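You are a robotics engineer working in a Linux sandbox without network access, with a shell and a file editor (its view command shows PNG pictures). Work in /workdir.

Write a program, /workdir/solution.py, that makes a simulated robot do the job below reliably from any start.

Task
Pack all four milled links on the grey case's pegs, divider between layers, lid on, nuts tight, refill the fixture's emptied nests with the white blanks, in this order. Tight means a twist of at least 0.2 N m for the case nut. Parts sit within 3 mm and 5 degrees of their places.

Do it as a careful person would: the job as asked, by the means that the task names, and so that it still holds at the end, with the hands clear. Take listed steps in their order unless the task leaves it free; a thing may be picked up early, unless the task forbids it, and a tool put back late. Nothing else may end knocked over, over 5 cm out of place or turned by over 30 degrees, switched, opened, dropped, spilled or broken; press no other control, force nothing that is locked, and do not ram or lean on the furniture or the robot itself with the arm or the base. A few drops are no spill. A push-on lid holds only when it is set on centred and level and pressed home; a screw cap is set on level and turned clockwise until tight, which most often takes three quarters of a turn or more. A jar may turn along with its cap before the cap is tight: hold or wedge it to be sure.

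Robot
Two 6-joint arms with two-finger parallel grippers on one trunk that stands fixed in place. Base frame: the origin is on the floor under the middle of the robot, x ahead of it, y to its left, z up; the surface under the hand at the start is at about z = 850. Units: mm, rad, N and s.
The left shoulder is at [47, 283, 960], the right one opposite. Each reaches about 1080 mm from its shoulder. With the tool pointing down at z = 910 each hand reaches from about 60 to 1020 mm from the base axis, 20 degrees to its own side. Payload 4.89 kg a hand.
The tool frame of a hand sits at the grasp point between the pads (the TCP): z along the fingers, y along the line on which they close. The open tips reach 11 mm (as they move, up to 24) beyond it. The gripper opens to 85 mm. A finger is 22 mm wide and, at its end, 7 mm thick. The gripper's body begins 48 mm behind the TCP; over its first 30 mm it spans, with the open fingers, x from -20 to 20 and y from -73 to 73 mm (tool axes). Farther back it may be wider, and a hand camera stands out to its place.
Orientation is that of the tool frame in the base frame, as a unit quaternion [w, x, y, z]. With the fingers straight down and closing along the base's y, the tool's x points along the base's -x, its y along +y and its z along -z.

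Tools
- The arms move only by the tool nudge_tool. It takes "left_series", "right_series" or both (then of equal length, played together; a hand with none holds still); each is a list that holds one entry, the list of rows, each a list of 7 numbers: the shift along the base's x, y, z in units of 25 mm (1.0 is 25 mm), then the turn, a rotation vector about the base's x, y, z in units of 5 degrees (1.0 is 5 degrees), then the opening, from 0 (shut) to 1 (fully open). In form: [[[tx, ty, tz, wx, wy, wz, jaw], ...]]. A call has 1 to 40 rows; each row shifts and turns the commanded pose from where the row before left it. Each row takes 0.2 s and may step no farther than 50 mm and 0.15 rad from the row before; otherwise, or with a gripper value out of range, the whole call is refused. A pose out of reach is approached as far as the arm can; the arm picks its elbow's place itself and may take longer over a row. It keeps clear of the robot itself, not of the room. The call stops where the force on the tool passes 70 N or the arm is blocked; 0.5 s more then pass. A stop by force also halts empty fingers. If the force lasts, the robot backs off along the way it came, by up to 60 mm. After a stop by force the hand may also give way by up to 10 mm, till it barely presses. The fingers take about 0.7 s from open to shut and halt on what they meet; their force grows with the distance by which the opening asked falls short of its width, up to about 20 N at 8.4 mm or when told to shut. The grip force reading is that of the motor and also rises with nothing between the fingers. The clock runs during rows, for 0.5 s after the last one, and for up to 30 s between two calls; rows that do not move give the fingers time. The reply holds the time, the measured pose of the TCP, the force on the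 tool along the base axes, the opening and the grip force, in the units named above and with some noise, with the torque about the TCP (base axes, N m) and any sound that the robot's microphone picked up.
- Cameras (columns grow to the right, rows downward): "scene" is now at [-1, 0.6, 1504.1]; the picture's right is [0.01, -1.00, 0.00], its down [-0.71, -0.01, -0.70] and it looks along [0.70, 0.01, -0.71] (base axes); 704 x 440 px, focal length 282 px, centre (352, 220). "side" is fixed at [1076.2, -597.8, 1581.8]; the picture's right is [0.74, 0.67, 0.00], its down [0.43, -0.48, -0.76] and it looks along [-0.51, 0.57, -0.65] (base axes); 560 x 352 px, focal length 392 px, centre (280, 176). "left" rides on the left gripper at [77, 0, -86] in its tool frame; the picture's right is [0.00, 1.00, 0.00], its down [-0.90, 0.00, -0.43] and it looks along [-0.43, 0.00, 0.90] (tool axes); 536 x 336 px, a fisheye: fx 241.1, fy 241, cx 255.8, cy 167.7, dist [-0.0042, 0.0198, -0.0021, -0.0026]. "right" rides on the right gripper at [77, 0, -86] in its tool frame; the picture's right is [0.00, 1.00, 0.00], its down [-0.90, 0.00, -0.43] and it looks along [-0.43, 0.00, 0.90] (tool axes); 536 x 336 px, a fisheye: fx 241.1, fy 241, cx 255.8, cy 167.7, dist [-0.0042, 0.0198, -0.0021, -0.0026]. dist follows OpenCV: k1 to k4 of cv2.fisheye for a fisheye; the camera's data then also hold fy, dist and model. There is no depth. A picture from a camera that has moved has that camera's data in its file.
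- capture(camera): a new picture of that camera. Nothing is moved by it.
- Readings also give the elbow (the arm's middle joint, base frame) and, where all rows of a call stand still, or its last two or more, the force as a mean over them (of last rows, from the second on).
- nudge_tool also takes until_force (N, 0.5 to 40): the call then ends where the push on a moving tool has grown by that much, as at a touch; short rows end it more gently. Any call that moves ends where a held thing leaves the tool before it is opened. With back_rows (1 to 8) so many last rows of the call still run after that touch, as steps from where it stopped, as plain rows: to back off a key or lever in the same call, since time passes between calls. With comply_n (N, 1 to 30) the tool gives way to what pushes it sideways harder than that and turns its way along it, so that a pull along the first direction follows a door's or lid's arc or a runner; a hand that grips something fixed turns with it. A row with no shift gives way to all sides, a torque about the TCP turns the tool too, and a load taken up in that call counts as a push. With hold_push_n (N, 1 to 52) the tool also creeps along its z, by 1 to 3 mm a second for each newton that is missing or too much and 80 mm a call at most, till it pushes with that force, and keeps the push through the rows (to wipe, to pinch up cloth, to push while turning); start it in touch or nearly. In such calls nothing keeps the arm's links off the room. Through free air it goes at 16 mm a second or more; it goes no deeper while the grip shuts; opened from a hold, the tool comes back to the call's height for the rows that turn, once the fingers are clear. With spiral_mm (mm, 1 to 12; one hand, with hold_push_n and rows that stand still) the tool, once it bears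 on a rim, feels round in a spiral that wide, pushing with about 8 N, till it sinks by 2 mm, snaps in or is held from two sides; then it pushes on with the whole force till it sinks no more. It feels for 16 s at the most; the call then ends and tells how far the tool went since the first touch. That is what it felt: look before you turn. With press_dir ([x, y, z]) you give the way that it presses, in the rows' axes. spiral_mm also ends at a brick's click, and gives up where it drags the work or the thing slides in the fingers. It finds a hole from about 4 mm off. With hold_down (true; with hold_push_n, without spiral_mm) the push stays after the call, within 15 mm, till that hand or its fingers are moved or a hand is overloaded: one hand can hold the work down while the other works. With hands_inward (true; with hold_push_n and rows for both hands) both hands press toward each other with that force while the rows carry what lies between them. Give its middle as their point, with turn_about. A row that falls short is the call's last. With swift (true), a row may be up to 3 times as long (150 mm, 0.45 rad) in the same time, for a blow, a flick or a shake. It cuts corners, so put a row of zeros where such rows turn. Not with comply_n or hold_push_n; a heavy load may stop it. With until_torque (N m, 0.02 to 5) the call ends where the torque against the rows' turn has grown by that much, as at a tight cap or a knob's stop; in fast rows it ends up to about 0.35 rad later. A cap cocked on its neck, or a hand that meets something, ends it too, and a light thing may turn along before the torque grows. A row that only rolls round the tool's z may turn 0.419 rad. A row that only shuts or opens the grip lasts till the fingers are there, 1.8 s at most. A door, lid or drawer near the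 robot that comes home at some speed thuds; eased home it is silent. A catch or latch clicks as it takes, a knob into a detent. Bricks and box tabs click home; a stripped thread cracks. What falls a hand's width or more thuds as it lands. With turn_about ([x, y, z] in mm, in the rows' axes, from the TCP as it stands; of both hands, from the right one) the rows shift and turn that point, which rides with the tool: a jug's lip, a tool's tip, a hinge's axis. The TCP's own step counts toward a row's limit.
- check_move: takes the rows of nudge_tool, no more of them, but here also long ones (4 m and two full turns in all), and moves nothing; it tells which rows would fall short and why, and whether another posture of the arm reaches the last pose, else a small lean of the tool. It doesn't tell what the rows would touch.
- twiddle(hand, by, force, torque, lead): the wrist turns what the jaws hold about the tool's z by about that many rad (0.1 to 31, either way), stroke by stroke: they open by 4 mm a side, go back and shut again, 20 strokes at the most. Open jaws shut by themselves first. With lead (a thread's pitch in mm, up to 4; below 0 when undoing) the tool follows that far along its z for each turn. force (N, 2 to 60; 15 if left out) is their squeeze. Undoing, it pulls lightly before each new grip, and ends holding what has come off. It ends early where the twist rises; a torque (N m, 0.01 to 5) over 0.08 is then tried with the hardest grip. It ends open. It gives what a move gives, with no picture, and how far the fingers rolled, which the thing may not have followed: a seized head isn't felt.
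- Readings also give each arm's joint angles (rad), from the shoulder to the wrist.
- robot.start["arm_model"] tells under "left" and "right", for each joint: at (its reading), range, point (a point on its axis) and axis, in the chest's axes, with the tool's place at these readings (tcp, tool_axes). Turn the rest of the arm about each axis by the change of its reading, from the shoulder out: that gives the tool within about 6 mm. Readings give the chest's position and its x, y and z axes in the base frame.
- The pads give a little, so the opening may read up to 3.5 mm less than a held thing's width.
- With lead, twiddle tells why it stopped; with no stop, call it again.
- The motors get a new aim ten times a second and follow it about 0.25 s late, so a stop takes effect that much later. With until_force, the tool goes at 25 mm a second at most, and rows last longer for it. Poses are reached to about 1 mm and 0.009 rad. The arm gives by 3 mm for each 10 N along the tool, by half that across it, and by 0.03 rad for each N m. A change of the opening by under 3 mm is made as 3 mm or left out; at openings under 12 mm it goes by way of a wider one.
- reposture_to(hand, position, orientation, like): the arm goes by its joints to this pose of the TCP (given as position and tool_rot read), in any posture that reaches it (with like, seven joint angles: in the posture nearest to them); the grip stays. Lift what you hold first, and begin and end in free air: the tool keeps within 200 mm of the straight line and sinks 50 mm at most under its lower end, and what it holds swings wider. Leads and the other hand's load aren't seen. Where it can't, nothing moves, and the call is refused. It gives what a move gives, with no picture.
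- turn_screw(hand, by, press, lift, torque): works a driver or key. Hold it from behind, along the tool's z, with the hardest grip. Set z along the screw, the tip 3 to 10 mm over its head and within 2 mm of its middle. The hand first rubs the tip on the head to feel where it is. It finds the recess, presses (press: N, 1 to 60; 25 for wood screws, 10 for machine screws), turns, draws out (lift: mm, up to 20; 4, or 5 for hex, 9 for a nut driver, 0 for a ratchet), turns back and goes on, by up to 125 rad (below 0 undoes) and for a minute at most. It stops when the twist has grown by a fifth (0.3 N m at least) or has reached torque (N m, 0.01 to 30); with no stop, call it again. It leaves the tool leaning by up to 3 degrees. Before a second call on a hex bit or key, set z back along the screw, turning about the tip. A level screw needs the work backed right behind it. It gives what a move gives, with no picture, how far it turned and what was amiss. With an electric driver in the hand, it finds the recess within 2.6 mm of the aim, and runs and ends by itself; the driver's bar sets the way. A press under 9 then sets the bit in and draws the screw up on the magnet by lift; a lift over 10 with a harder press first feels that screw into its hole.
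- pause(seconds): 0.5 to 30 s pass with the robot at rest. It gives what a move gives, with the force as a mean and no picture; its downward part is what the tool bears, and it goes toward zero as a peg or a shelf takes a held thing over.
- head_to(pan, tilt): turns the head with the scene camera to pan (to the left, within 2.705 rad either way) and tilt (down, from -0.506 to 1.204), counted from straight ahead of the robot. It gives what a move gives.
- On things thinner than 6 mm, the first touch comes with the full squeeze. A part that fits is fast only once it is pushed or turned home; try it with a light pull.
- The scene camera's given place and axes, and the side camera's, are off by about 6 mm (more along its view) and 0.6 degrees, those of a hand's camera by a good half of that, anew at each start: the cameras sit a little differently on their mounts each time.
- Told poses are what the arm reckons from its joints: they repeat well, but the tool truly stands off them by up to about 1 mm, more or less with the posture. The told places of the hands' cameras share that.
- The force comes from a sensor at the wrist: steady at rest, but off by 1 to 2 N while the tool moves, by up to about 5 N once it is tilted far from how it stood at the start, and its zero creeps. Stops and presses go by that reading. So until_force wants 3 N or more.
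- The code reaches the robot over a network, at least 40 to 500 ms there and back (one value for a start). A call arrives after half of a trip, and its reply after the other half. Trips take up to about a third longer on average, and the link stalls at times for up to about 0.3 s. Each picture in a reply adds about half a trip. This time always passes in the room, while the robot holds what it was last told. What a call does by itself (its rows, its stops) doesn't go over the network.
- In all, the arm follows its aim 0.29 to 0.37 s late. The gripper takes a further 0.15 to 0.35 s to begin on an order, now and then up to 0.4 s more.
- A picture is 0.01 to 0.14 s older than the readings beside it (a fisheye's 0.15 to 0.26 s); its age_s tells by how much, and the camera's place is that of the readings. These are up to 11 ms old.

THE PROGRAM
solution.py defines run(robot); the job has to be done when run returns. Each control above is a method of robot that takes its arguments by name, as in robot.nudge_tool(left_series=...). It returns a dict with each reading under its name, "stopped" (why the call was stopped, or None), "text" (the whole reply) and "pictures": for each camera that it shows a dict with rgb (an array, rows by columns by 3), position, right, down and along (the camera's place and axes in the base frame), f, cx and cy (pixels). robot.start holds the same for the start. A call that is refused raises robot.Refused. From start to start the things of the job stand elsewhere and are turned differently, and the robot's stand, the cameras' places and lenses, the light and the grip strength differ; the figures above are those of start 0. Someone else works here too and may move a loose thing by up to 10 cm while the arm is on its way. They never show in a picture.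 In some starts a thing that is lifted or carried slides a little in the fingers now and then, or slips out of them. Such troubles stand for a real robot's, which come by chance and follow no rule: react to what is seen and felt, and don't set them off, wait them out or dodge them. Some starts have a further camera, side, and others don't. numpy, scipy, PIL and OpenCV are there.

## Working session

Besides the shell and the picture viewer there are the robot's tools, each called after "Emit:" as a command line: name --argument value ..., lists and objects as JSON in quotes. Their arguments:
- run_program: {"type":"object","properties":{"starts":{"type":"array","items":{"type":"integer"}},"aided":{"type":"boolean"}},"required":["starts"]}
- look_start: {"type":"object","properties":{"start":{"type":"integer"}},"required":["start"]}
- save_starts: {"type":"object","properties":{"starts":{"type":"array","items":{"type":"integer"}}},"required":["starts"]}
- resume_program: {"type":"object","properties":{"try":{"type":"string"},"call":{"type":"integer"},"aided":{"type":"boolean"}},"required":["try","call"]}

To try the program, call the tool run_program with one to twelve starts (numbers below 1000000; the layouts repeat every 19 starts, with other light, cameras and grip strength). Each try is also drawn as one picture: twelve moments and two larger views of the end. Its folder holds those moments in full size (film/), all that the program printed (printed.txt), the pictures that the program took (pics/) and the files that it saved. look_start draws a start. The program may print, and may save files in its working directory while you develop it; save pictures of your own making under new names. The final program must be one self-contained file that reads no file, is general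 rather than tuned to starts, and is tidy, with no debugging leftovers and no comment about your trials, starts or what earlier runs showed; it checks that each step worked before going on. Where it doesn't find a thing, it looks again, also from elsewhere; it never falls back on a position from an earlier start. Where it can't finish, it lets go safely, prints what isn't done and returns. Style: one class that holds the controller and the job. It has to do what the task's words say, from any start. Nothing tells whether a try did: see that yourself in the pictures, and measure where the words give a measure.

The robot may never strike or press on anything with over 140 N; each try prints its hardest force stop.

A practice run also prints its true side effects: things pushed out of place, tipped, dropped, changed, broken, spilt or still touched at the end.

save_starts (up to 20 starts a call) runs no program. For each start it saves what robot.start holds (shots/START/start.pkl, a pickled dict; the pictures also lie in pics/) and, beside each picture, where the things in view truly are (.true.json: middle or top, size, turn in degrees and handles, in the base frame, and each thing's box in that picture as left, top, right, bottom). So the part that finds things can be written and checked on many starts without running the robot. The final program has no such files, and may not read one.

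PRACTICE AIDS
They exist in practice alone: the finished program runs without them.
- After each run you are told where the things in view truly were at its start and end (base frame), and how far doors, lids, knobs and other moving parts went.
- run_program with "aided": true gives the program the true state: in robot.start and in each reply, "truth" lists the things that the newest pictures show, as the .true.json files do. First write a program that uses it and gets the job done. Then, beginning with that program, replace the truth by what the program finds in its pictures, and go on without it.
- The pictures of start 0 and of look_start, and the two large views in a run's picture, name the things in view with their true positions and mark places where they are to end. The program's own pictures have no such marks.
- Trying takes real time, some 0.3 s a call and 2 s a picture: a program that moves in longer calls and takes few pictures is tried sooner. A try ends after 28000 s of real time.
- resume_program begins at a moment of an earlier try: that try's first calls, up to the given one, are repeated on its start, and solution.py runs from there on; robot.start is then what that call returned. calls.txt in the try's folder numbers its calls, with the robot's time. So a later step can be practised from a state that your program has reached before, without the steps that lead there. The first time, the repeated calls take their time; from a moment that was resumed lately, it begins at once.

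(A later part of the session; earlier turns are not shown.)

```bash
cd /workdir && cat src/5_handle* src/6_rescue*
```

```text
    # ------------------------------------------------------------------ picking

    @staticmethod
    def grasp_for(kind, lean, along=0.0):
        """The tool's pose in the frame of the part that it grips; along shifts it toward the camera's side."""
        if kind in UPRIGHT_GRIP:
            return tool_pose(-along, 0, UPRIGHT_GRIP[kind] + tip_reach(GRIP_WIDTH[kind]))
        plate = kind in PLATES
        along += KNOB_Y - 1.5 if kind == "divider" else 0
        sine = np.sin(np.radians(lean))
        tips = tool_pose(-along - 8 * sine, 0, 2.0 + plate * SIZE[kind][2] + 11 * sine, 0, lean)
        return frame(yaw=90 * plate) @ tips @ frame(z=-tip_reach(GRIP_WIDTH[kind]))

    @staticmethod
    def facing(part, grasp, heading):
        """The part's pose, end for end if that brings the tool's yaw nearer to this heading."""
        return min((part, part @ frame(yaw=180)), key=lambda pose: abs(yaw_of(pose @ grasp) - heading))

    def plan_grip(self, part, place):
        """The hand and grasp that best reach both the part and its place, and the reach that they have to spare."""
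        plans = []
        for hand, lean, heading in itertools.product(place.hands, (LEAN, 32, 38), (25, -25)):
            grasp = self.grasp_for(place.kind, lean, place.along)
            start = self.facing(part, grasp, heading) @ grasp
            end = self.facing(place.seat(), grasp, place.heading[hand]) @ grasp
            spare = min(self.spare_reach(hand, shifted(tool, z=z)) for tool in (start, end) for z in (0, 45))
            merit = (min(spare, 25) - 0.5 * (lean - LEAN) + 0.002 * SIDE[hand] * (start[1, 3] + end[1, 3])
                     - 0.001 * abs(yaw_of(start) - yaw_of(end)) - 30 * self.near_guard(hand, shifted(start, z=72)))
            plans.append(SimpleNamespace(hand=hand, grasp=grasp, tool=start, spare=spare, merit=merit))
        return max(plans, key=lambda plan: plan.merit)

    def roomy_yaw(self, nut, others):
        """The turn of the fingers that keeps them clear of the case and of these other nuts."""
        def room(yaw):
            line = carried(frame(*nut[:3, 3], yaw), box_corners((0,), np.linspace(-58, 58, 13), (0,)))[:, None, :2]
            walls = carried(self.case, MODELS["case"][:, POINT])[:, :2]
            gaps = [np.linalg.norm(line[3:-3] - other[:2, 3], axis=2).min() - 25 for other in others]
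            return min(12, np.linalg.norm(line - walls, axis=2).min() - 15, *gaps)
        return max((0, 30, -30, 60, -60, 90), key=room)

    def pick_loose(self, part, place):
        """Picks up the part that was seen about here, and tells with which hand; None if it is not there."""
        kind, close = place.kind, False
        freedom = ON_UNKNOWN_LEVEL if kind == "link" else ON_BENCH
        for _ in range(6):
            if close:
                if self.move(plan.hand, shifted(plan.tool, z=30), step=5.0, still=1, until_force=6):
                    self.move(plan.hand, shifted(self.aim[plan.hand], z=15), still=2)
            else:
                plan = self.plan_grip(part, place)
                if plan.spare < 0:
                    return None
                if freedom == ON_BENCH:
                    part = shifted(part, z=self.bench[plan.hand] - part[2, 3])
                self.travel(plan.hand, self.raised(plan.hand, shifted(plan.tool, z=72)), FULL_OPENING)
            results = self.search(self.look(plan.hand), kind, part, 130, freedom=freedom, count=20 if kind == "nut" else 8)
            poses = sorted((found.pose for found in results if found.support > 0.75 and self.is_loose(kind, found.pose)),
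                           key=lambda pose: apart(pose, part))
            trace("  pick look", plan.hand, close, *map(show, results))  #DBG
            if not poses and not close:
                return None
            if not poses:
                close = False
                continue
            seen = frame(*poses[0][:3, 3], self.roomy_yaw(poses[0], poses[1:])) if kind == "nut" else poses[0]
            seen = self.facing(seen, plan.grasp, yaw_of(plan.tool))
            if close and apart(seen, part) < 5:
                self.pick(plan.hand, kind, seen, plan.grasp)
                return plan.hand
            close, part, plan.tool = apart(seen, part) < 25, seen, seen @ plan.grasp
        return None

    def pick(self, hand, kind, part, grasp, leeway=5.0, room=12.0):
        """Closes the fingers on the part, at most leeway higher than planned, and lifts it a little."""
        tool, over, opening = part @ grasp, part @ frame(z=28) @ grasp, GRIP_WIDTH[kind] + room
        self.move(hand, shifted(over, z=max(0.0, (self.aim[hand] - over)[2, 3])), opening=opening, step=20, still=2)
        self.move(hand, over, tool, step=5.0, until_force=5.0)
        short = np.linalg.norm((self.pose(hand) - tool)[:3, 3])
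        if short < leeway:
            self.set_opening(hand, 0)
        trace("  grip", hand, kind, show(tool), "short", round(short, 1), "width", self.width(hand), self.readings[hand + "_grasp_force"], self.readings[hand + "_wrist_force"])  #DBG
        for view in self.overviews:
            view.disturbed.append((kind, part))
        if short < leeway and -4 < self.width(hand) - GRIP_WIDTH[kind] < 2.5:
            grip = np.linalg.inv(self.pose(hand)) @ part
            centring = carried(grip, carried(grasp, (0, 0, tip_reach(GRIP_WIDTH[kind]))))[1]
            self.held[hand], self.lost_at = SimpleNamespace(kind=kind, grip=shifted(grip, y=-centring)), None
            if not self.move(hand, shifted(self.aim[hand], z=24), step=5.0, until_force=12):
                return
        self.lost_at = part
        self.failed_grips.append(SimpleNamespace(part=part, tool=tool))
        self.let_go(hand, opening)
        raise RuntimeError(f"the fingers did not get hold of the {kind}")

    def let_go(self, hand, opening, rise=45.0):
        self.held[hand] = None
        self.set_opening(hand, opening)
        self.move(hand, shifted(self.aim[hand], z=rise), step=15)

    def measure_grip(self, hand):
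        """Measures how the held part sits in the fingers, and returns the view of what lies around it."""
        held, view = self.held[hand], self.look(hand)
        guess, pads, nut = view.tool @ held.grip, view.tool @ frame(z=18), held.kind == "nut"
        slides = [shifted(pads @ turn((0, pitch, 0)) @ np.linalg.inv(pads) @ guess, z=-slide)
                  for slide in (0, 4, 8, 12) for pitch in ((0,) if nut else (0, 8, -8))]
        fits = [self.fit([view], held.kind, slid, SLID_DOWN if nut else IN_HAND) for slid in slides]
        found = max(fits, key=lambda fit: fit.support + 0.1 * (fit is fits[0]))
        change = six_of(np.linalg.inv(guess) @ found.pose)
        trace("  held", show(found), "change", change.round(2), [round(f.support, 2) for f in fits])  #DBG
        if held.kind not in PLATES and np.abs(change[2:5]).max() < (1.5 if nut else 2.5):
            found = self.fit([view], held.kind, guess, NOT_TIPPED)  # glare on a small part feigns a slight tilt
            trace("  held level", show(found), "change", six_of(np.linalg.inv(guess) @ found.pose).round(2))  #DBG
        if found.support > 0.6:
            held.grip = np.linalg.inv(view.tool) @ found.pose
        return self.without(view, self.part_solids(held.kind, view.tool @ held.grip))

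    # ------------------------------------------------------------------ placing

    def tool_for(self, hand, seat, heading):
        """The tool's pose with the held part at this seat."""
        grasp = np.linalg.inv(self.held[hand].grip)
        if self.held[hand].kind == "nut":
            seat = frame(*seat[:3, 3], heading - yaw_of(grasp))
        return self.facing(seat, grasp, heading) @ grasp

    def line_up(self, hand, place):
        """Measures the held part and its place in one picture, from beside the place or else from higher up."""
        (x, y), height = place.view_from
        for farther in (0, 0, 70, 0):
            seat = place.seat()
            tool = self.tool_for(hand, seat, place.heading[hand])
            aside = carried(frame(yaw=yaw_of(tool)), (x + farther, y, 0))
            self.travel(hand, shifted(tool, *aside[:2], self.bench[hand] + height + farther - seat[2, 3]))
            if place.measure(self.measure_grip(hand)) and apart(place.seat(), seat) < 15:
                trace("  seat", show(place.seat()))  #DBG
                return self.tool_for(hand, place.seat(), place.heading[hand])
        raise RuntimeError(f"the place of the {place.kind} could not be measured")

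    def insert(self, hand, tool, place, probes):
        """Lowers the held part into its place; where it lands on an edge, tries a little to the side."""
        self.move(hand, shifted(tool, z=self.aim[hand][2, 3] - tool[2, 3]), step=30)
        if self.lower(hand, self.aim[hand][2, 3] - tool[2, 3] - place.entry - 7, step=5.0):
            self.move(hand, shifted(self.aim[hand], z=10))
            return False
        for x, y in probes:
            self.settle(hand, shifted(tool, x * place.play, y * place.play, place.entry + 2), 0.45 * place.play)
            touched = self.lower(hand, place.entry + 7)
            short = self.pose(hand)[2, 3] - tool[2, 3]
            trace("  probe", x, y, "short", round(short, 2), "off", (self.pose(hand)[:2, 3] - tool[:2, 3]).round(2), self.readings[hand + "_wrist_force"], self.readings[hand + "_torque"])  #DBG
            if 1.5 < short < place.guided:
                self.lower(hand, short + 5, force=10.0)
                short = self.pose(hand)[2, 3] - tool[2, 3]
                trace("  pushed", round(short, 2))  #DBG
            if touched and short < min(3.5, 0.6 * place.guided):
                return True
            self.move(hand, shifted(self.aim[hand], z=place.entry + 4 - short), step=6.0)
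            if not touched:
                break
        return False

    def put(self, hand, place):
        """Sets the held part into its place and makes sure that it sits there."""
        rounds = (PROBES[first:first + place.tries] for first in range(0, len(PROBES), place.tries))
        if not any(self.insert(hand, self.line_up(hand, place), place, probes) for probes in rounds):
            raise RuntimeError(f"the {place.kind} did not go into its place")
        self.let_go(hand, GRIP_WIDTH[place.kind] + place.release, place.view_from[1] + self.bench[hand] - place.seat()[2, 3])
        self.move(hand, opening=FULL_OPENING, still=3)
        if not (self.sits(self.look(hand), place) or self.sits(self.look_over(place.seat(), 190, hand), place)):
            self.lost_at = place.seat()
            raise RuntimeError(f"the {place.kind} does not sit in its place")

    def sits(self, view, place):
        """Whether the part is seen in its place. A white blank, felt to go in, may be lost in the fixture's glare."""
        place.check(view)
        found = self.fit([view], place.kind, place.seat(), NOT_TIPPED if place.kind == "nut" else IN_HAND)
        miss = six_of(np.linalg.inv(place.seat()) @ found.pose)
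        trace("  placed", show(found), miss.round(2))  #DBG
        if place.kind == "blank" and found.support < 0.8:
            return True
        return found.support > 0.6 and np.abs(miss[:2]).max() < 2.5 and miss[2] < 3 and np.abs(miss[3:]).max() < 3.5

    # ------------------------------------------------------------------ parts that have gone astray

    def retake(self, old):
        """Takes an overview again and leaves clear only what has changed, or where the hands have been."""
        self.travel(old.hand, old.tool, FULL_OPENING)
        view, around = self.look(old.hand), np.ones((5, 5), np.uint8)
        before = old.image * np.median((view.image[view.clear] + 1) / (old.image[view.clear] + 1), axis=0)
        before = before.astype(np.float32)
        excess = np.maximum(view.image - cv2.dilate(before, around), cv2.erode(before, around) - view.image)
        changed = ndimage.binary_opening(excess.max(axis=2) > 10 + 0.06 * before.mean(axis=2), np.ones((2, 2)))
        untouched = self.without(view, [solid for part in old.disturbed for solid in self.part_solids(*part)]).clear
        view.clear &= ndimage.maximum_filter(changed | view.clear & ~untouched, 13)
        view.centre = old.centre
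        cv2.imwrite(f"fresh{self.shots}.png", (view.lens["rgb"] * (0.3 + 0.7 * view.clear[..., None]))[..., ::-1].astype(np.uint8))  #DBG
        return view

    def views_for_search(self):
        """Yields the first overviews anew, beginning where the part was lost, and then plain views of that place."""
        lost = self.lost_at[:2, 3]
        for old in sorted(self.first_views, key=lambda view: np.linalg.norm(view.centre - lost)):
            yield self.retake(old)
        for offset in ((0, 0), (90, 0), (0, 130), (0, -130)):
            view = self.look_over(frame(*lost + offset, BENCH_Z), 280)
            view.centre = lost + offset
            yield view

    def brass_spots(self, views, centre, reach, heights):
        """The points around centre at which all these views show a lump of brass, the clearest first."""
        offsets = np.arange(-reach, reach, 2.0)
        points = np.stack(np.meshgrid(centre[0] + offsets, centre[1] + offsets, heights, indexing="ij"), axis=-1)
        scores = []
        for view in views:
            size = int(22 * view.lens["f"] / (view.camera[2, 3] - BENCH_Z)) | 1
            brass = cv2.GaussianBlur(brassiness(view.image) * view.clear, (size, size), size / 3)
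            scores.append(ndimage.map_coordinates(brass, np.moveaxis(self.project(view, points), -1, 0)[::-1], order=1))
        score = np.prod(scores, axis=0) ** (1 / len(views))
        peaks = (score == ndimage.maximum_filter(score, 11)) & (score > 0.25)
        trace("   brass", [(p.round(0), round(s, 2)) for s, p in sorted(zip(score[peaks], points[peaks]), key=lambda a: -a[0])[:4]])  #DBG
        return points[peaks][np.argsort(-score[peaks])]

    def fallen_poses(self, view, kind, centre, reach):
        """Matches of a bar or plate around centre, at all heights and in all postures in which it can rest."""
        postures = (kind, "bar on edge") if kind in BARS else (kind,)
        return [found for posture in postures for height in (0, 14, 28, 46, 78, 96)
                for found in self.search(view, posture, frame(*centre, BENCH_Z + height), reach, freedom=FALLEN)]

    def inspect(self, kind, point, overview):
        """Measures from two sides the part that the overview shows about this point; None if there is none."""
        place = frame(*point)
        views = [self.look_over(shifted(place, y=y), 190, self.nearer_hand(place)) for y in (-50, 50)]
        if kind == "nut":
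            spots = self.brass_spots(views + [overview], point, 70, BENCH_Z + np.arange(0, 120, 2.0))[:1]
            postures = [("nut", 0, 0, 11), ("nut upside down", 0, 0, 5)]
            postures += [(*posture, yaw, 12) for posture in (("nut", 38), ("nut on edge", 0)) for yaw in range(0, 360, 20)]
            guesses = [(posture, frame(*spot, yaw) @ turn((0, tilt, 0)) @ frame(z=-middle))
                       for spot in spots for posture, tilt, yaw, middle in postures]
        else:
            guesses = [(found.kind, found.pose) for view in views for found in self.fallen_poses(view, kind, point[:2], 60)]
        results = []
        for posture, guess in guesses:
            found = self.fit(views, posture, guess, FALLEN)
            found.merit = found.support - 0.005 * np.linalg.norm(six_of(np.linalg.inv(guess) @ found.pose)[3:])
            if len(self.visible_edges(overview, MODELS[posture], found.pose)) > 15 and self.is_loose(kind, found.pose):
                results.append(found)
        trace("  inspect", point.round(0), *[show(f) + "%.2f" % f.merit for f in sorted(results, key=lambda found: -found.merit)[:4]])  #DBG
        return max((found for found in results if found.merit > 0.62 and found.seen > 0.25),
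                   key=lambda found: found.merit - 0.08 * self.failures_at(found.pose, 4), default=None)

    def failures_at(self, pose, distance):
        return sum(np.linalg.norm((pose - failed.part)[:3, 3]) < distance for failed in self.failed_grips)

    def fallen_parts(self, kind):
        """Yields what may be the lost part."""
        for view in self.views_for_search():
            if kind == "nut":
                points = self.brass_spots([view], view.centre, 330, [BENCH_Z + 30])
            else:
                results = self.ranked(found for found in self.fallen_poses(view, kind, view.centre, 280)
                                      if found.seen > 0.5 and found.support > 0.7 and self.is_loose(kind, found.pose)
                                      and -15 < found.pose[2, 3] - BENCH_Z < FIXTURE_TOP + 20)
                trace("  fallen", *map(show, results[:5]))  #DBG
                points = [found.pose[:3, 3] for found in results]
            for point in points[:3]:
                found = self.inspect(kind, point, view)
                if found and self.failures_at(found.pose, 30) < 8:
                    yield found

    def plan_rescue(self, found):
        """The grip on a fallen part that is within reach, keeps clear of things and is unlike those that failed."""
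        kind, plans = found.kind, []
        solids = self.gripper_solids(GRIP_WIDTH[kind] + 10) + [CAMERA_BODY]
        yaws = range(0, 360, 20) if kind in ROUND else (0, 180)
        leans = (0,) if kind in UPRIGHT_GRIP else (LEAN, 0, 38)
        alongs = (0, 18, -18, 35, -35) if kind in (*BARS, "bar on edge") else (0,)
        for hand, yaw, lean, along in itertools.product(HANDS, yaws, leans, alongs):
            grasp = frame(yaw=yaw) @ self.grasp_for(kind, lean, along)
            tool = found.pose @ grasp
            spare = min(self.spare_reach(hand, shifted(tool, z=z)) for z in (0, 30))
            likeness = sum(1 / (1 + np.sum((six_of(np.linalg.inv(failed.tool) @ tool) / 20) ** 2))
                           for failed in self.failed_grips)
            merit = (min(spare, 20) - 3 * np.maximum(self.depths(hand, tool, solids, LOOSE_TOP, 3), 0).mean()
                     - 15 * likeness - 0.1 * abs(along) - 0.01 * abs(yaw_of(tool)) - 0.02 * tilt_of(tool)
                     + 2 * (hand == self.nearer_hand(found.pose)))
            if spare > 4 and abs(yaw_of(tool)) < 135 and not self.near_guard(hand, shifted(tool, z=30)):
                plans.append(SimpleNamespace(hand=hand, grasp=grasp, tool=tool, merit=merit))
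        return max(plans, key=lambda plan: plan.merit, default=None)

    def seize(self, found):
        """Picks up a fallen part, and tells with which hand; None if no grip is within reach."""
        for nest in NESTS:
            seated = np.linalg.norm((found.pose - self.nests[nest])[:3, 3]) < 5 and tilt_of(found.pose) < 5
            if seated and found.kind in BARS:
                return self.fetch_from_nest(nest, found.kind)
        plan = self.plan_rescue(found)
        trace("  seize", show(found), plan and (plan.hand, show(plan.tool), round(plan.merit, 1)))  #DBG
        if plan:
            over = self.raised(plan.hand, found.pose @ frame(z=28) @ plan.grasp)
            self.travel(plan.hand, self.within_reach(plan.hand, over), FULL_OPENING)
            self.pick(plan.hand, found.kind, found.pose, plan.grasp, leeway=9.0, room=10.0)
        return plan and plan.hand

    def set_aside(self, hand):
        """Lays the held part down on a free spot; a bar on edge so that it tips flat."""
        kind, grasp = self.held[hand].kind, np.linalg.inv(self.held[hand].grip)
        heading = frame(yaw=90 * SIDE[hand])
        posture = heading if kind == "nut on edge" else heading @ frame(yaw=-yaw_of(grasp))
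        for x, y in self.free_spots:
            tool = frame(x, y, self.bench[hand]) @ turn((0, 42 * (kind == "bar on edge"), 0)) @ posture @ grasp
            self.travel(hand, shifted(tool, z=35))
            self.lower(hand, 50)
            trace("  laid", kind, x, y, round((self.pose(hand) - tool)[2, 3], 1))  #DBG
            if (self.pose(hand) - tool)[2, 3] < 13:
                break
        self.held[hand], self.laid_at = None, shifted(heading, x, y, self.bench[hand])
        self.set_opening(hand, GRIP_WIDTH[kind] + 10)
        self.move(hand, self.aim[hand] @ frame(z=-35), step=10)

    def turn_up(self, hand, kind):
        """Brings the part that was laid down right way up, gripping it anew for each quarter turn."""
        while kind in QUARTER_TURNED:
            length, _, height = SIZE[kind]
            tips = tool_pose(min(length / 2, 42 - length / 2) - 9.5, 0, max(0, height - 42) + 6.5, 0, -32)
            grasp = tips @ frame(z=-tip_reach(GRIP_WIDTH[kind]))
            self.travel(hand, shifted(self.laid_at @ grasp, z=45), GRIP_WIDTH[kind] + 20)
            self.pick(hand, kind, self.laid_at, grasp, room=20.0)
            kind, held = QUARTER_TURNED[kind], self.held[hand]
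            held.kind, held.grip = kind, held.grip @ frame(z=height / 2) @ turn((0, -90, 0)) @ frame(z=-length / 2)
            self.set_aside(hand)

    def lies_pocket_down(self, hand):
        """Whether the link that was laid down shows its smooth side; brings its pose up to date."""
        view = self.look_over(self.laid_at, 190, hand)
        results = self.search(view, "link", self.laid_at, 60, freedom=ON_BENCH)
        if not results:
            return False
        self.laid_at = self.facing(results[0].pose, frame(), 90 * SIDE[hand])
        across = np.arange(-11.0, 12.0)
        shades = np.log([self.colours(view, self.laid_at, box_corners(np.arange(-14, 15, 2), (y,), (16,))).mean()
                         for y in across])
        trace("  pocket", show(results[0]), np.std(shades - np.polyval(np.polyfit(across, shades, 1), across)).round(3))  #DBG
        return np.std(shades - np.polyval(np.polyfit(across, shades, 1), across)) < 0.02

    def rescue(self, kind):
        """Takes a lost part from wherever and however it lies, and lays it on a free spot, right way up."""
        for found in self.fallen_parts(kind):
            hand = self.seize(found)
            if hand:
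                self.set_aside(hand)
                self.turn_up(hand, found.kind)
                if kind == "link" and self.lies_pocket_down(hand):
                    self.turn_up(hand, "link upside down")
                return
        raise RuntimeError(f"the lost {kind} was not found")
```

```bash
cd /workdir && cat src/7_nuts* src/8_job*; cat exp3.py mk3.sh rl.sh rv.py t25.py t26.py build.sh; ls; ls runs 2>/dev/null
```

```text
    # ------------------------------------------------------------------ tightening

    def roll(self, hand, degrees, opening, step=23.0, still=0, **options):
        """Sets the opening and then rolls the tool about its own axis, clockwise for a positive angle."""
        self.jaw[hand] = opening / FULL_OPENING
        count = int(np.ceil(abs(degrees) / step))
        axis, advance = self.aim[hand][:3, 2], NUT_PITCH * degrees / 360
        turning = [*map(float, np.r_[axis * advance / 25, axis * degrees / 5] / count), self.jaw[hand]]
        resting = [0.0] * 6 + [self.jaw[hand]]
        rows = [resting] + [turning] * count + [resting] * still
        self.readings.update(self.robot.nudge_tool(**{hand + "_series": [rows]}, **options))
        stopped = self.readings["stopped"]
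        self.aim[hand] = self.pose(hand) if stopped else self.aim[hand] @ frame(z=advance, yaw=degrees)
        trace("   roll", round(degrees), round(yaw_of(self.pose(hand)), 1), self.width(hand), self.readings[hand + "_grasp_force"], self.readings[hand + "_torque"][2], (stopped or "")[:18], [(t["centre"][2], t.get("yaw")) for t in self.readings.get("truth", []) if t["name"] == "case nut" and np.hypot(*(t["centre"] - self.pose(hand)[:3, 3])[:2]) < 20])  #DBG
        return stopped

    def hold_case(self, hand, end):
        """Presses shut fingers on the lid, at the corner farthest from the nut that is to be turned."""
        outward = SIDE[hand] * np.sign(self.case[1, 1])
        corner = carried(self.case, (-end * 58, outward * 42, CASE_RIM + 4))
        tool = tool_pose(*corner, 90 * SIDE[hand], 42) @ frame(11, 0, -tip_reach(0))
        self.parked.discard(hand)
        self.fly(hand, shifted(tool, y=70 * SIDE[hand], z=80), 0)
        self.move(hand, shifted(tool, z=12), step=25)
        if not self.lower(hand, 18) or abs(self.pose(hand)[2, 3] - tool[2, 3]) > 5:
            raise RuntimeError("the second hand did not find the lid")
        self.move(hand, still=5, hold_push_n=12, press_dir=[0, 0, -1], hold_down=True)
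        trace("  holding", show(tool), show(self.pose(hand)), self.readings[hand + "_wrist_force"])  #DBG

    def release_case(self, hand):
        self.move(hand, shifted(self.pose(hand), z=25), shifted(self.pose(hand), y=70 * SIDE[hand], z=80), step=25)
        self.park(hand)

    def run_down(self, hand):
        """Turns the nut in long strokes until it meets the lid, and tells whether it did."""
        for _ in range(12):
            self.roll(hand, yaw_of(self.aim[hand]) - 125, NUT_OPENING)
            seated = self.roll(hand, 250, 0, until_torque=0.15)
            if seated or self.width(hand) < GRIP_WIDTH["nut"] - 5:
                return bool(seated)
        return False

    def pull_tight(self, hand):
        """Turns the nut slowly up to a safe margin over the twist asked, or as far as the fingers hold."""
        for torque in (1.7 * TIGHT, 1.7 * TIGHT, 1.2 * TIGHT, 1.05 * TIGHT):
            self.roll(hand, yaw_of(self.aim[hand]) - 40.5, NUT_OPENING)
            self.set_opening(hand, 0)
            trace("  try torque", round(torque, 2))  #DBG
            if "torque" in (self.roll(hand, 48, 0, step=1.25, until_torque=torque) or ""):
                return True
        return False

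    def tighten(self, hand, end):
        """Runs down and tightens the nut on this end's stud while the other hand holds the case."""
        other, seat = HANDS[hand == "left"], self.case @ frame(end * STUD_X, 0, CASE_RIM + 4)
        self.travel(hand, shifted(tool_pose(*seat[:3, 3], 90 * SIDE[hand]), z=60), NUT_OPENING)
        self.lower(hand, 60 - 3.5 - tip_reach(GRIP_WIDTH["nut"]), step=5.0)
        try:
            self.hold_case(other, end)
            return self.run_down(hand) and self.pull_tight(hand)
        finally:
            self.let_go(hand, NUT_OPENING)
            self.release_case(other)

    def nut_height(self, hand, end):
        """How high over the lid the nut is seen on this end's stud; None where it is not seen there."""
        self.travel(hand, tool_pose(*carried(self.case, (end * STUD_X, 0, 105)), 90 * SIDE[hand]), FULL_OPENING)
        view = self.look(hand)
        self.measure_case(view, "closed case")
        seat = self.case @ frame(end * STUD_X, 0, CASE_RIM + 4)
        found = max((self.fit([view], "nut", shifted(seat, z=z), SLID_DOWN) for z in (0, 5)),
                    key=lambda fit: fit.support)
        trace("  tight nut", show(found), six_of(np.linalg.inv(seat) @ found.pose).round(2))  #DBG
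        return found.pose[2, 3] - seat[2, 3] if found.support > 0.55 else None

    # ------------------------------------------------------------------ the places of the parts

    def measure_case(self, view, kind="case"):
        found = self.find_near(view, kind, self.case)
        if found:
            self.case = found.pose
        return bool(found)

    def measure_divider(self, view):
        if not self.measure_case(view):
            return False
        seat = self.case @ frame(z=CASE_FLOOR + 16)
        found = self.fit([view], "divider", seat, (2, 2, 0.5, 0.1, 0.1, 1), (3.5, 2.5, 1.5, 1.5))
        trace("  divider in case", show(found), six_of(np.linalg.inv(self.case) @ found.pose).round(2))  #DBG
        if found.support > 0.6:
            self.divider_in_case = np.linalg.inv(self.case) @ found.pose
        return True

    def measure_nest(self, view, nest):
        found = self.find_near(view, nest, self.nests[nest])
        if found:
            self.nests[nest] = found.pose
        return bool(found)

    def place(self, kind, seat, **details):
        """What there is to know about setting a part down.

        seat gives the part's pose at its place, measure brings that up to date from a view, and check does so
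        once the part is there. view_from is where the part is held for that view: a shift in the heading's axes
        and a height above the bench. The part may first touch at entry above its seat, is held by its guides
        from guided on, and has play to all sides. After so many tries the grip is measured anew, as a touch may
        shift it. The fingers open by release to let go.
        """
        place = SimpleNamespace(kind=kind, seat=seat, hands=HANDS, heading={"left": 90, "right": -90}, along=0.0,
                                measure=self.measure_case, view_from=((50, 0), 76), play=1.0, tries=4, release=10)
        vars(place).update(details)
        vars(place).setdefault("check", place.measure)
        return place

    def link_place(self, layer, end):
        def seat():
            floor = self.divider_in_case @ frame(z=SIZE["divider"][2]) if layer else frame(z=CASE_FLOOR)
            return self.case @ floor @ frame(end * PEG_X, 0, 0, 90)
        return self.place("link", seat, measure=self.measure_divider if layer else self.measure_case,
                          view_from=((25, 0), 80), entry=PEG_HEIGHT + 1, guided=PEG_HEIGHT - 1.5, release=5)

    def divider_place(self):
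        return self.place("divider", lambda: self.case @ frame(z=CASE_FLOOR + 16), entry=CASE_RIM - 20, guided=8, tries=1)

    def lid_place(self):
        return self.place("lid", lambda: self.case @ frame(z=CASE_RIM), check=lambda view: self.measure_case(view, "closed case"),
                          view_from=((60, 0), 72), entry=STUD_TOP - CASE_RIM, guided=14.5, play=0.7)

    def nut_place(self, end):
        return self.place("nut", lambda: self.case @ frame(end * STUD_X, 0, STUD_TOP - NUT_DROP),
                          hands=HANDS if end > 0 else ("left",),
                          measure=lambda view: self.measure_case(view, "closed case"), view_from=((35, 0), 76),
                          entry=NUT_DROP, guided=4.5, play=0.8)

    def nest_place(self, nest):
        heading, along = NEST_GRIP[nest]
        return self.place("blank", lambda: self.nests[nest] @ frame(yaw=90), hands=("left",), heading={"left": heading},
                          along=along, measure=lambda view: self.measure_nest(view, nest), view_from=((0, heading), 115),
                          entry=NEST_WALL, guided=11, play=0.6, release=6)

    # ------------------------------------------------------------------ the job

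    def fetch_loose(self, place):
        for hint in itertools.chain([] if self.laid_at is None else [self.laid_at], self.hints(place.kind)):
            hand = self.pick_loose(hint, place)
            if hand:
                return hand
        self.lost_at = place.seat()
        raise RuntimeError(f"no loose {place.kind} was found")

    def fetch_from_nest(self, nest, kind="link"):
        heading, along = NEST_GRIP[nest]
        grasps = [self.grasp_for(kind, lean, along) for lean in (LEAN, 32, 38)]
        part = self.nests[nest] @ frame(yaw=heading)
        grasp = max(grasps, key=lambda grasp: min(25, self.spare_reach("left", shifted(part @ grasp, z=45))))
        self.travel("left", shifted(part @ grasp, z=45), FULL_OPENING)
        if not self.measure_nest(self.look("left"), nest):
            raise RuntimeError(f"the {nest} could not be measured")
        self.pick("left", kind, self.nests[nest] @ frame(yaw=heading), grasp)
        return "left"

    def persist(self, attempts, action, *arguments):
        """Tries the action again after each setback, so many times at most, and returns its result."""
        for _ in range(attempts):
            try:
                return action(*arguments)
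            except RuntimeError as setback:
                print(f"Setback: {setback}.")
                trace("!!!!! SETBACK", setback, "call", self.robot.n, show(self.lost_at))  #DBG
        raise RuntimeError("too many setbacks")

    def bring(self, place, nest):
        """One attempt to bring a part to its place, from whatever state the attempt before left it in."""
        for hand in HANDS:
            if self.held[hand]:
                self.set_aside(hand)
        if self.lost_at is not None:
            self.rescue(place.kind)
        hand = self.fetch_from_nest(nest) if nest and self.laid_at is None else self.fetch_loose(place)
        self.put(hand, place)
        self.placed.append((place.kind, place.seat()))
        return hand

    def transfer(self, place, nest=None):
        """Brings a part to its place, from a nest or from where it lies loose, and tells with which hand."""
        trace("=====", place.kind, nest, self.readings["t"], "call", self.robot.n)  #DBG
        self.laid_at, self.failed_grips = None, []
        return self.persist(14, self.bring, place, nest)

    def fasten(self, end):
        """Sets a nut on this end's stud and tightens it."""
        place = self.nut_place(end)
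        hand = self.transfer(place)
        for _ in range(4):
            tight = self.persist(3, self.tighten, hand, end)
            height = self.persist(3, self.nut_height, hand, end)
            if tight and (height is None or height < 2):
                return
            if height is None:
                _, self.lost_at = self.placed.pop()
                hand = self.transfer(place)
        raise RuntimeError("a nut did not get tight")

    def get_ready(self):
        """Checks the cameras, and finds the case, the nests and some free spots to lay things on."""
        self.first_views = [self.survey(*lookout) for lookout in LOOKOUTS[:2]]
        for hand in HANDS[::-1]:
            self.calibrate(hand)
        self.first_views += [self.survey(*lookout) for lookout in LOOKOUTS[2:4]]
        self.case = self.find_fixed("case")
        nest = self.find_fixed("right nest")
        self.nests = {"right nest": nest, "left nest": nest @ frame(y=NEST_PITCH)}
        self.first_views.append(self.survey(*carried(nest, (30, NEST_PITCH - 100, 0))[:2]))
        spots = [(nest[0, 3] - APRON, y) for y in (0, 120, -120)]
        self.free_spots = sorted(spots, key=lambda spot: round(self.clutter(spot), 2))
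        trace("  spots", [(np.round(s), round(self.clutter(s), 4)) for s in self.free_spots])  #DBG

    def work(self):
        steps = [
            ("finding the case and the fixture", lambda: self.persist(3, self.get_ready)),
            ("the first link", lambda: self.transfer(self.link_place(0, 1))),
            ("the second link", lambda: self.transfer(self.link_place(0, -1))),
            ("the divider", lambda: self.transfer(self.divider_place())),
            ("the third link", lambda: self.transfer(self.link_place(1, 1), "right nest")),
            ("the fourth link", lambda: self.transfer(self.link_place(1, -1), "left nest")),
            ("the lid", lambda: self.transfer(self.lid_place())),
            ("the far nut", lambda: self.fasten(1)),
            ("the near nut", lambda: self.fasten(-1)),
            ("the right blank", lambda: self.transfer(self.nest_place("right nest"))),
            ("the left blank", lambda: self.transfer(self.nest_place("left nest"))),
        ]
        steps = steps[getattr(self, "skip", 0):]  #DBG
        try:
            while steps:
                steps[0][1]()
                steps.pop(0)
                trace("STATE", {k: v for k, v in vars(self).items() if k in ("bench", "parked")}, "call", self.robot.n); dump(self, len(steps))  #DBG
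            print("The job is done.")
            trace("DONE", self.readings["t"])  #DBG
        except (RuntimeError, self.robot.Refused) as failure:
            print(f"Stopped: {failure}. Not done: {', '.join(name for name, _ in steps)}.")
            trace("!!!!! STOPPED", failure)  #DBG
        self.withdraw()

    def withdraw(self):
        """Lays down what is still held and takes both hands clear of the work."""
        for hand in sorted(HANDS, key=lambda hand: not self.held[hand]):
            try:
                if self.held[hand]:
                    self.set_aside(hand)
                self.park(hand)
            except (RuntimeError, self.robot.Refused) as failure:
                print(f"The {hand} hand could not be taken clear: {failure}.")


def run(robot):
    robot = Counted(robot)  #DBG
    LinkPacker(robot).work()
class Counted:  #DBG
    def __init__(s, r): s.r = r; s.n = 0; s.start = r.start; s.Refused = r.Refused  #DBG
    def __getattr__(s, k):  #DBG
        def call(**a):  #DBG
            s.n += 1; r = getattr(s.r, k)(**a)  #DBG
            for line in r.get("text", "").splitlines():  #DBG
                if "sound" in line or "heard" in line or "microphone" in line: trace("   SOUND call", s.n, line[:200])  #DBG
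            return r  #DBG
        return call  #DBG
def dump(P, left):  #DBG
    import pickle; pickle.dump(dict({k: v for k, v in vars(P).items() if k not in ("robot", "readings", "overviews", "first_views")}, call=P.robot.n), open(f"state{11 - left}.pkl", "wb"))  #DBG

class Dropper(Counted):
    P = None; countdown = None; drops = 0
    def nudge_tool(s, **a):
        P = s.P; hand = "left" if "left_series" in a else "right"; rows = a[hand + "_series"][0]; held = P.held[hand]
        real = Counted.__getattr__(s, "nudge_tool")
        if not held or s.countdown is None or held.kind not in (*BARS, *PLATES, "nut") or P.lost_at is not None: return real(**a)
        if s.countdown >= len(rows):
            s.countdown -= len(rows); return real(**a)
        k, s.countdown = s.countdown, None; wide = min(1.0, (GRIP_WIDTH[held.kind] + 9) / 85)
        first = [r[:6] + [r[6] if i < k else wide] for i, r in enumerate(rows[:k + 3] + [[0.0] * 7] * 3)][:40]
        real(**{hand + "_series": [first]})
        r = dict(real(**{hand + "_series": [[[0.0] * 7] * 2]}))
        t = Counted.__getattr__(s, "capture")(camera=hand); P.shots += 1; at = np.array(r[hand + "_position"])
        trace("DROPPED", held.kind, at, r[hand + "_gripper_width"], [(t["centre"], t.get("yaw"), t.get("tilt")) for t in t.get("truth", []) if held.kind in t["name"] and "case" != t["name"][-4:] and "alum" not in t["name"] and np.hypot(*(t["centre"] - at)[:2]) < 200])
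        if r[hand + "_gripper_width"] > 5 and rows[k + 3:]: return real(**{**a, hand + "_series": [rows[k + 3:]]})
        r["stopped"] = "the thing left the tool" if r[hand + "_gripper_width"] <= 5 else None
        return r
class Stressed(LinkPacker):
    def transfer(self, place, nest=None):
        rng = self.robot.rng
        self.robot.countdown = None if rng.random() > SHARE else int(rng.integers(2, 12) if rng.random() < 0.5 else rng.integers(8, 34))
        return super().transfer(place, nest)
def run(robot):
    R = Dropper(robot); R.P = Stressed(R); R.rng = np.random.default_rng(int(abs(robot.start["left_position"][0]) * 10) + SEED)
    R.P.work()
#!/bin/bash
cd /workdir; ./build.sh; echo "SEED, SHARE = $1, ${2:-0.6}" >> solution.py; cat exp3.py >> solution.py; python3 -m py_compile solution.py
#!/bin/bash
# rescue log: rl.sh run [from] [to]
sed -n "/${2:-=====}/,/${3:-ZZZ}/p" /workdir/runs/$1/log.txt | sed -E 's/stopped in row.*as was asked.*/TOUCH/; s/\[np.float.*//; s/ hol [0-9.]+ seen/ seen/g; s/ dbt [0-9.]+//g; s/np.float64//g' | awk '/^   picture/{p=p" "$2; next} {if(p!=""){print "    pics" p; p=""}; print}' | grep -E "=====|DROP|SETBACK|inspect|seize|  grip|laid|SOUND|pocket|pics|STOP${4}" | cut -c1-${W:-210}
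# views of a run as the program saw them
from dev import *
import crop,re
def logged(run):
    return {int(m[1]):(m[2],[float(m[i]) for i in range(3,8)],float(m[8])) for m in re.finditer(r'picture (\d+) (\w+) \((\S+) (\S+) (\S+) y(\S+) t(\S+)\) (\S+)',open(f'/workdir/runs/{run}/log.txt').read())}
def state(run,n=None):
    fs=sorted(glob.glob(f'/workdir/runs/{run}/state*.pkl'),key=lambda f:int(re.findall(r'state(\d+)',f)[0]))
    P=packer(); st=pickle.load(open(fs[-1] if n is None else f'/workdir/runs/{run}/state{n}.pkl','rb')); st.pop('call'); vars(P).update(st); return P
def view(P,run,n):
    hand,p,w=logged(run)[n]; f=crop.picfile(run,n)
    pic=json.load(open(f[:-4]+'.json')); pic['rgb']=cv2.imread(f)[:,:,::-1].copy(); pic['dist']=np.array(pic['dist'])
    told=np.eye(4); told[:3,:3]=np.array([pic['right'],pic['down'],pic['along']]).T; told[:3,3]=pic['position']
    tool=told@np.linalg.inv(S.CAMERA_MOUNT)
    up=tool[:3,:3]@[1,0,0]; lean=np.degrees(np.arcsin(up[2]))
    tool=S.tool_pose(*p[:3],p[3],np.sign(lean)*p[4] if p[4]>1 else 0) if abs(abs(lean)-p[4])<2 else S.shifted(tool,*(np.array(p[:3])-tool[:3,3]))
    return P.view_of(hand,pic,tool,w)
from rv import *
S.trace=print
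run='019_start43'; P=state(run,3)
P.case=S.frame(705.1,-125.2,847.3,0.19)
v=view(P,run,31); print(P.sits(v,P.divider_place()))
P.placed=[]
for a,b,o in ((33,34,32),(45,46,44)):
    it=iter([view(P,run,a),view(P,run,b)]); P.look_over=lambda *a:next(it)
    print(S.show(P.inspect('divider',np.array([706,-125,872.]),view(P,run,o))))
from rv import *
import sys
run='021_start0'; P=state(run); N=P.nests['right nest']
B=S.shifted(N,z=-77)
def box(im,v,lo,hi,z0,z1,col,sc):
    c=S.box_corners((lo[0],hi[0]),(lo[1],hi[1]),(z0,z1))
    for i in range(8):
        for j in (1,2,4):
            if not i&j:
                pts=S.carried(B,np.linspace(c[i],c[i|j],20)); cv2.polylines(im,[((P.project(v,pts)*sc+(sc-1)/2)*16).astype(np.int32)],False,col,1,cv2.LINE_AA,4)
boxes=eval(open('boxes.txt').read())
ims=[]
for n in map(int,sys.argv[1:]):
    v=view(P,run,n); sc=1.5; im=draw(P,v,[],sc,mask=False); im=(255*(im/255.)**0.7).astype(np.uint8)
    for k,b in enumerate(boxes): box(im,v,*b,[(0,255,0),(255,0,255),(255,255,0),(0,0,255)][k%4],sc)
    ims.append(im)
cv2.imwrite('v/a.png',np.vstack([np.hstack(ims[i:i+2]) for i in range(0,len(ims),2)]))
#!/bin/bash
# build.sh [final]
cd /workdir
if [ "$1" = final ]; then cat src/[0-9]_*.py | grep -v '#DBG$' > solution.py; else cat src/[0-9]_*.py > solution.py; fi
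python3 -m py_compile solution.py && wc -l solution.py
__pycache__
base.py
boxes.txt
build.sh
calL0.npy
crop.py
dev.py
ed.py
exp1.py
exp2.py
exp3.py
exp4.py
geo.py
geo2.py
hz.py
kin.py
lay.py
lg.sh
mk3.sh
mont.py
nutdata.pkl
pics
pm.py
res.py
rl.sh
runs
rv.py
shots
solution.py
src
src_v14
start0
t1.py
t10.py
t11.py
t12.py
t13.py
t14.py
t15.py
t16.py
t17.py
t18.py
t19.py
t2.py
t20.py
t21.py
t22.py
t23.py
t24.py
t25.py
t26.py
t3.py
t4.py
t5.py
t6.py
t7.py
t8.py
t9.py
tq.py
v
vis.py
002_start0
003_start0
004_start0
005_start0
006_start0
007_start0
008_start0
009_start13
009_start3
009_start6
010_start13
011_start13
012_start1
012_start15
012_start21
012_start3
012_start6
012_start8
013_start0
013_start10
013_start12
013_start2
013_start3
013_start4
013_start5
013_start6
013_start7
013_start9
014_start11
014_start14
014_start16
014_start17
014_start18
014_start19
014_start20
014_start23
014_start25
014_start32
015_start0
015_start11
015_start3
015_start7
016_start38
016_start39
016_start41
016_start44
016_start51
016_start53
017_start13
018_start13
019_start40
019_start42
019_start43
019_start44
019_start45
019_start46
019_start47
019_start51
020_start0
020_start1
020_start13
020_start3
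020_start6
020_start9
021_start0
021_start1
021_start13
021_start3
```

```bash
cd /workdir && cat boxes.txt; cat dev.py | head -50; grep -l "slipped" runs/0{12,13,14,16,19}*/log.txt | while read f; do echo $f; grep -E "slipped" $f | cut -c1-150; done
```

```text
[]
import pickle,glob,json,sys,os,cv2,numpy as np,importlib.util,types
def loadsol(files=None):
    src=''.join(open(f).read() for f in (files or sorted(glob.glob('/workdir/src/[0-9]_*.py'))))
    m=types.ModuleType('sol'); exec(compile(src,'sol','exec'),m.__dict__); return m
S=loadsol()
class FR:
    def __init__(s,st): s.start=st
def packer(st=None):
    return S.LinkPacker(FR(st or pickle.load(open('/workdir/shots/0/start.pkl','rb'))))
def pkl(P,f):
    d=pickle.load(open(f,'rb')); h=list(d['pictures'])[0]
    return P.view_of(h,d['pictures'][h],d['last'][h+'_gripper_width'])
def png(P,f,width=85.3):
    pic=json.load(open(f[:-4]+'.json')); pic['rgb']=cv2.imread(f)[:,:,::-1].copy(); pic['dist']=np.array(pic['dist'])
    told=np.eye(4); told[:3,:3]=np.array([pic['right'],pic['down'],pic['along']]).T; told[:3,3]=pic['position']
    return P.view_of('left' if 'left' in os.path.basename(f) else 'right',pic,told@np.linalg.inv(S.CAMERA_MOUNT@S.frame(0,.6,-.4)),width)
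def draw(P,v,items=(),sc=2,mask=True,inside=None):
    im=cv2.resize(v.lens['rgb'][:,:,::-1],None,fx=sc,fy=sc,interpolation=cv2.INTER_CUBIC)
    if mask:
        cs,_=cv2.findContours(cv2.resize(v.clear.astype(np.uint8),None,fx=sc,fy=sc,interpolation=0),cv2.RETR_LIST,1); cv2.drawContours(im,cs,-1,(255,0,255),1)
    for it in items:
        k,T=(it.kind,it.pose) if hasattr(it,'kind') else it
        M=P.visible_edges(v,S.MODELS[k],T)
        for u in P.project(v,S.carried(T,M[:,:3])): cv2.circle(im,tuple(((u*sc+(sc-1)/2)*16).astype(int)),14,(0,255,0),-1,cv2.LINE_AA,4)
    return im
def d(f): return f'{f.kind} {np.round(f.pose[:3,3],1)} yaw {S.yaw_of(f.pose):.2f} tilt {S.tilt_of(f.pose):.2f} sup {f.support:.2f} holes {f.holes:.2f} seen {f.seen:.2f} doubt {f.doubt:.2f}'
runs/012_start3/log.txt
!!!!! SETBACK the link slipped out of the fingers call 93 (806.8 -450.1 924.8 y-87.08 t0.13)
runs/012_start6/log.txt
!!!!! SETBACK the lid slipped out of the fingers call 203 (675.3 -110.3 925.4 y-129.41 t0.28)
runs/012_start8/log.txt
!!!!! SETBACK the link slipped out of the fingers call 123 (856.0 1.4 951.8 y89.96 t0.16)
runs/013_start4/log.txt
!!!!! SETBACK the divider slipped out of the fingers call 211 (564.3 135.0 921.4 y-73.89 t0.08)
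runs/013_start6/log.txt
!!!!! SETBACK the link slipped out of the fingers call 115 (740.7 -298.7 877.5 y-92.09 t0.12)
runs/013_start7/log.txt
!!!!! SETBACK the divider slipped out of the fingers call 180 (510.5 8.1 921.5 y-84.67 t0.69)
runs/014_start18/log.txt
!!!!! SETBACK the link slipped out of the fingers call 123 (904.6 -0.9 967.5 y89.92 t0.03)
!!!!! SETBACK the link slipped out of the fingers call 154 (884.8 -1.8 959.0 y90.44 t6.97)
runs/014_start19/log.txt
!!!!! SETBACK the divider slipped out of the fingers call 109 (503.5 127.4 875.3 y-83.46 t0.04)
runs/014_start23/log.txt
!!!!! SETBACK the divider slipped out of the fingers call 103 (563.9 135.0 920.4 y-73.89 t0.05)
!!!!! SETBACK the nut slipped out of the fingers call 208 (506.1 17.5 967.3 y-0.00 t0.26)
runs/014_start25/log.txt
!!!!! SETBACK the blank slipped out of the fingers call 357 (598.2 378.1 874.1 y2.40 t0.16)
runs/019_start44/log.txt
!!!!! SETBACK the link slipped out of the fingers call 139 (905.9 505.7 949.4 y-90.17 t0.03)
```

View /workdir/v/a.png

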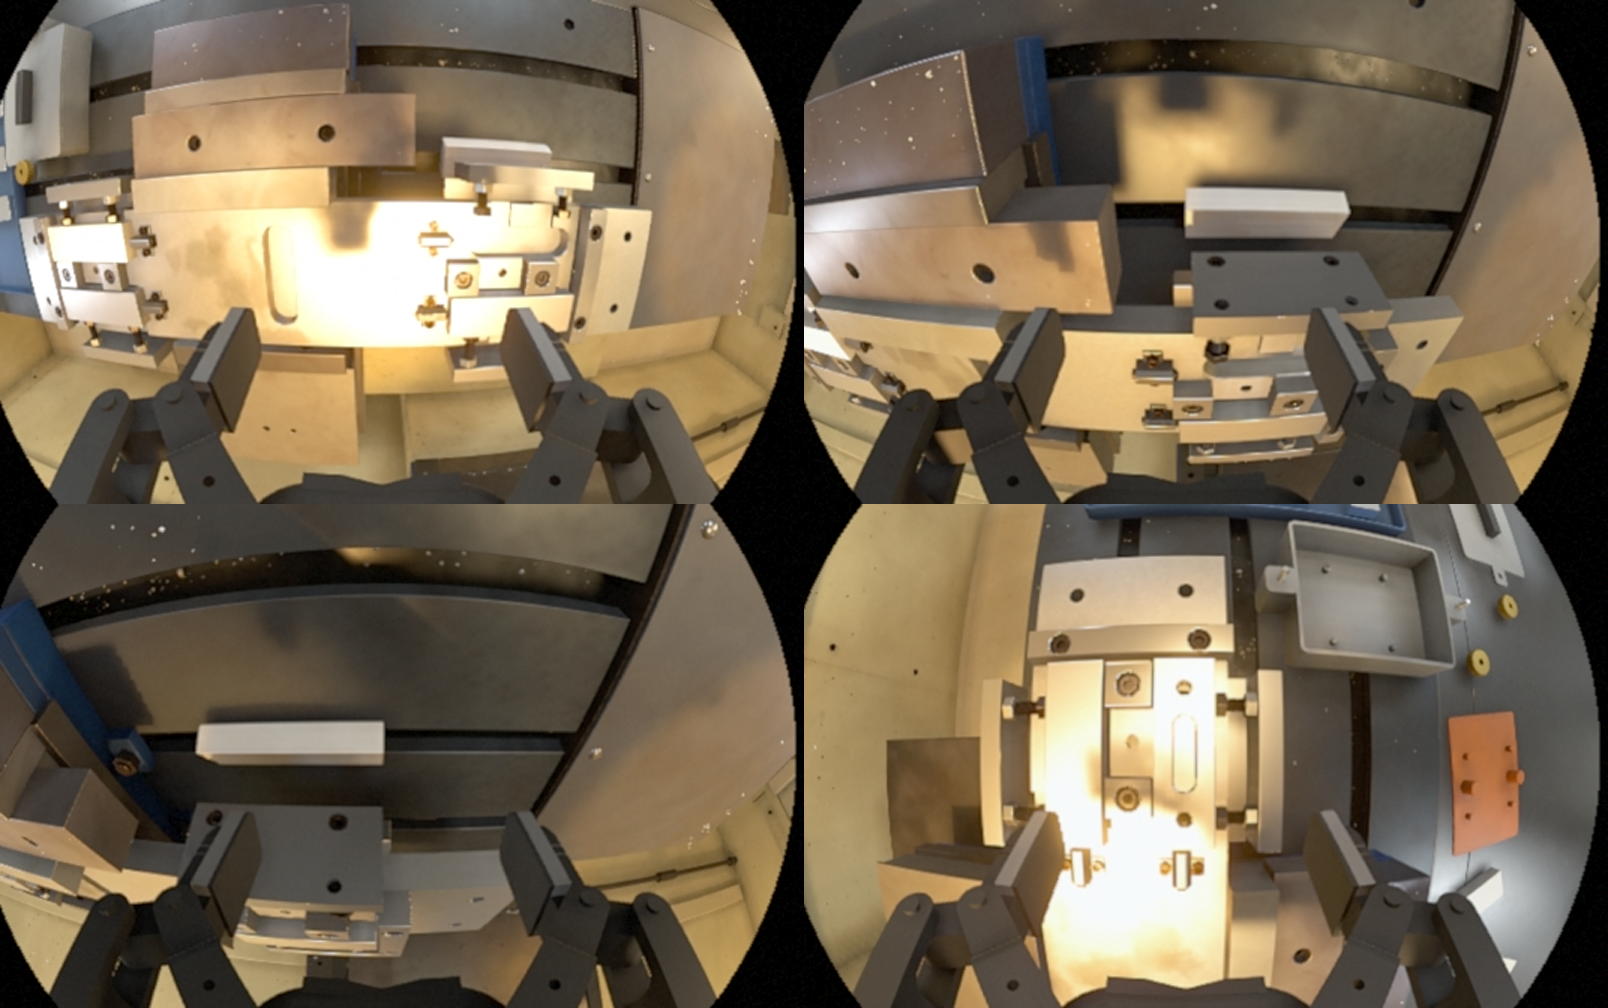

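```bash
cd /workdir && cat > boxes.txt <<'E'
[((-24.4,-122),(90.5,489),55,77),
((-52,-44),(-39,53),50,93),
((-26,-68),(86,-50),77,97),
((16,-50),(43,-23),77,91),((16,10),(43,37),77,91),
((43,-50),(75,50),77,93),
((-39,-35),(-16,-21),77,91),((-39,29),(-16,43),77,91),
((-5,50),(5,75),77,95),
((-155,70),(-75,195),0,60),((-75,70),(-24,260),0,75),
((-52,312),(-39,409),50,93),((-26,406),(86,424),77,97),((16,362),(43,390),77,91),((16,300),(43,328),77,91),((-5,281),(5,306),77,95),
]
E
grep -n "picture" runs/021_start0/log.txt | sed -n '15,24p' | cut -c1-120; python3 t26.py 134 135 136 18
```

```text
31:   picture 15 right (690.0 -379.8 1079.8 y0.11 t9.98) 85.3 t 75.6
32:   picture 16 left (759.6 31.5 1079.5 y90.10 t25.58) 85.3 t 83.0
34:   picture 17 left (646.1 -25.9 1002.9 y0.02 t9.99) 85.3 t 88.9
37:   picture 18 left (805.7 133.0 1017.4 y89.88 t25.48) 85.3 t 95.1
39:   picture 19 left (806.5 355.6 1079.6 y-0.14 t9.76) 85.3 t 99.1
44:   picture 20 right (707.0 -358.2 956.2 y-86.87 t25.40) 85.3 t 108.1
46:   picture 21 right (706.9 -357.6 913.2 y-86.87 t25.40) 85.3 t 111.3
52:   picture 23 left (760.0 30.4 1079.2 y89.78 t25.58) 85.3 t 135.9
54:   picture 24 left (695.5 -97.9 964.3 y0.12 t9.87) 85.3 t 145.3
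55:   picture 25 left (695.0 2.2 964.7 y0.12 t9.87) 85.3 t 147.4
```

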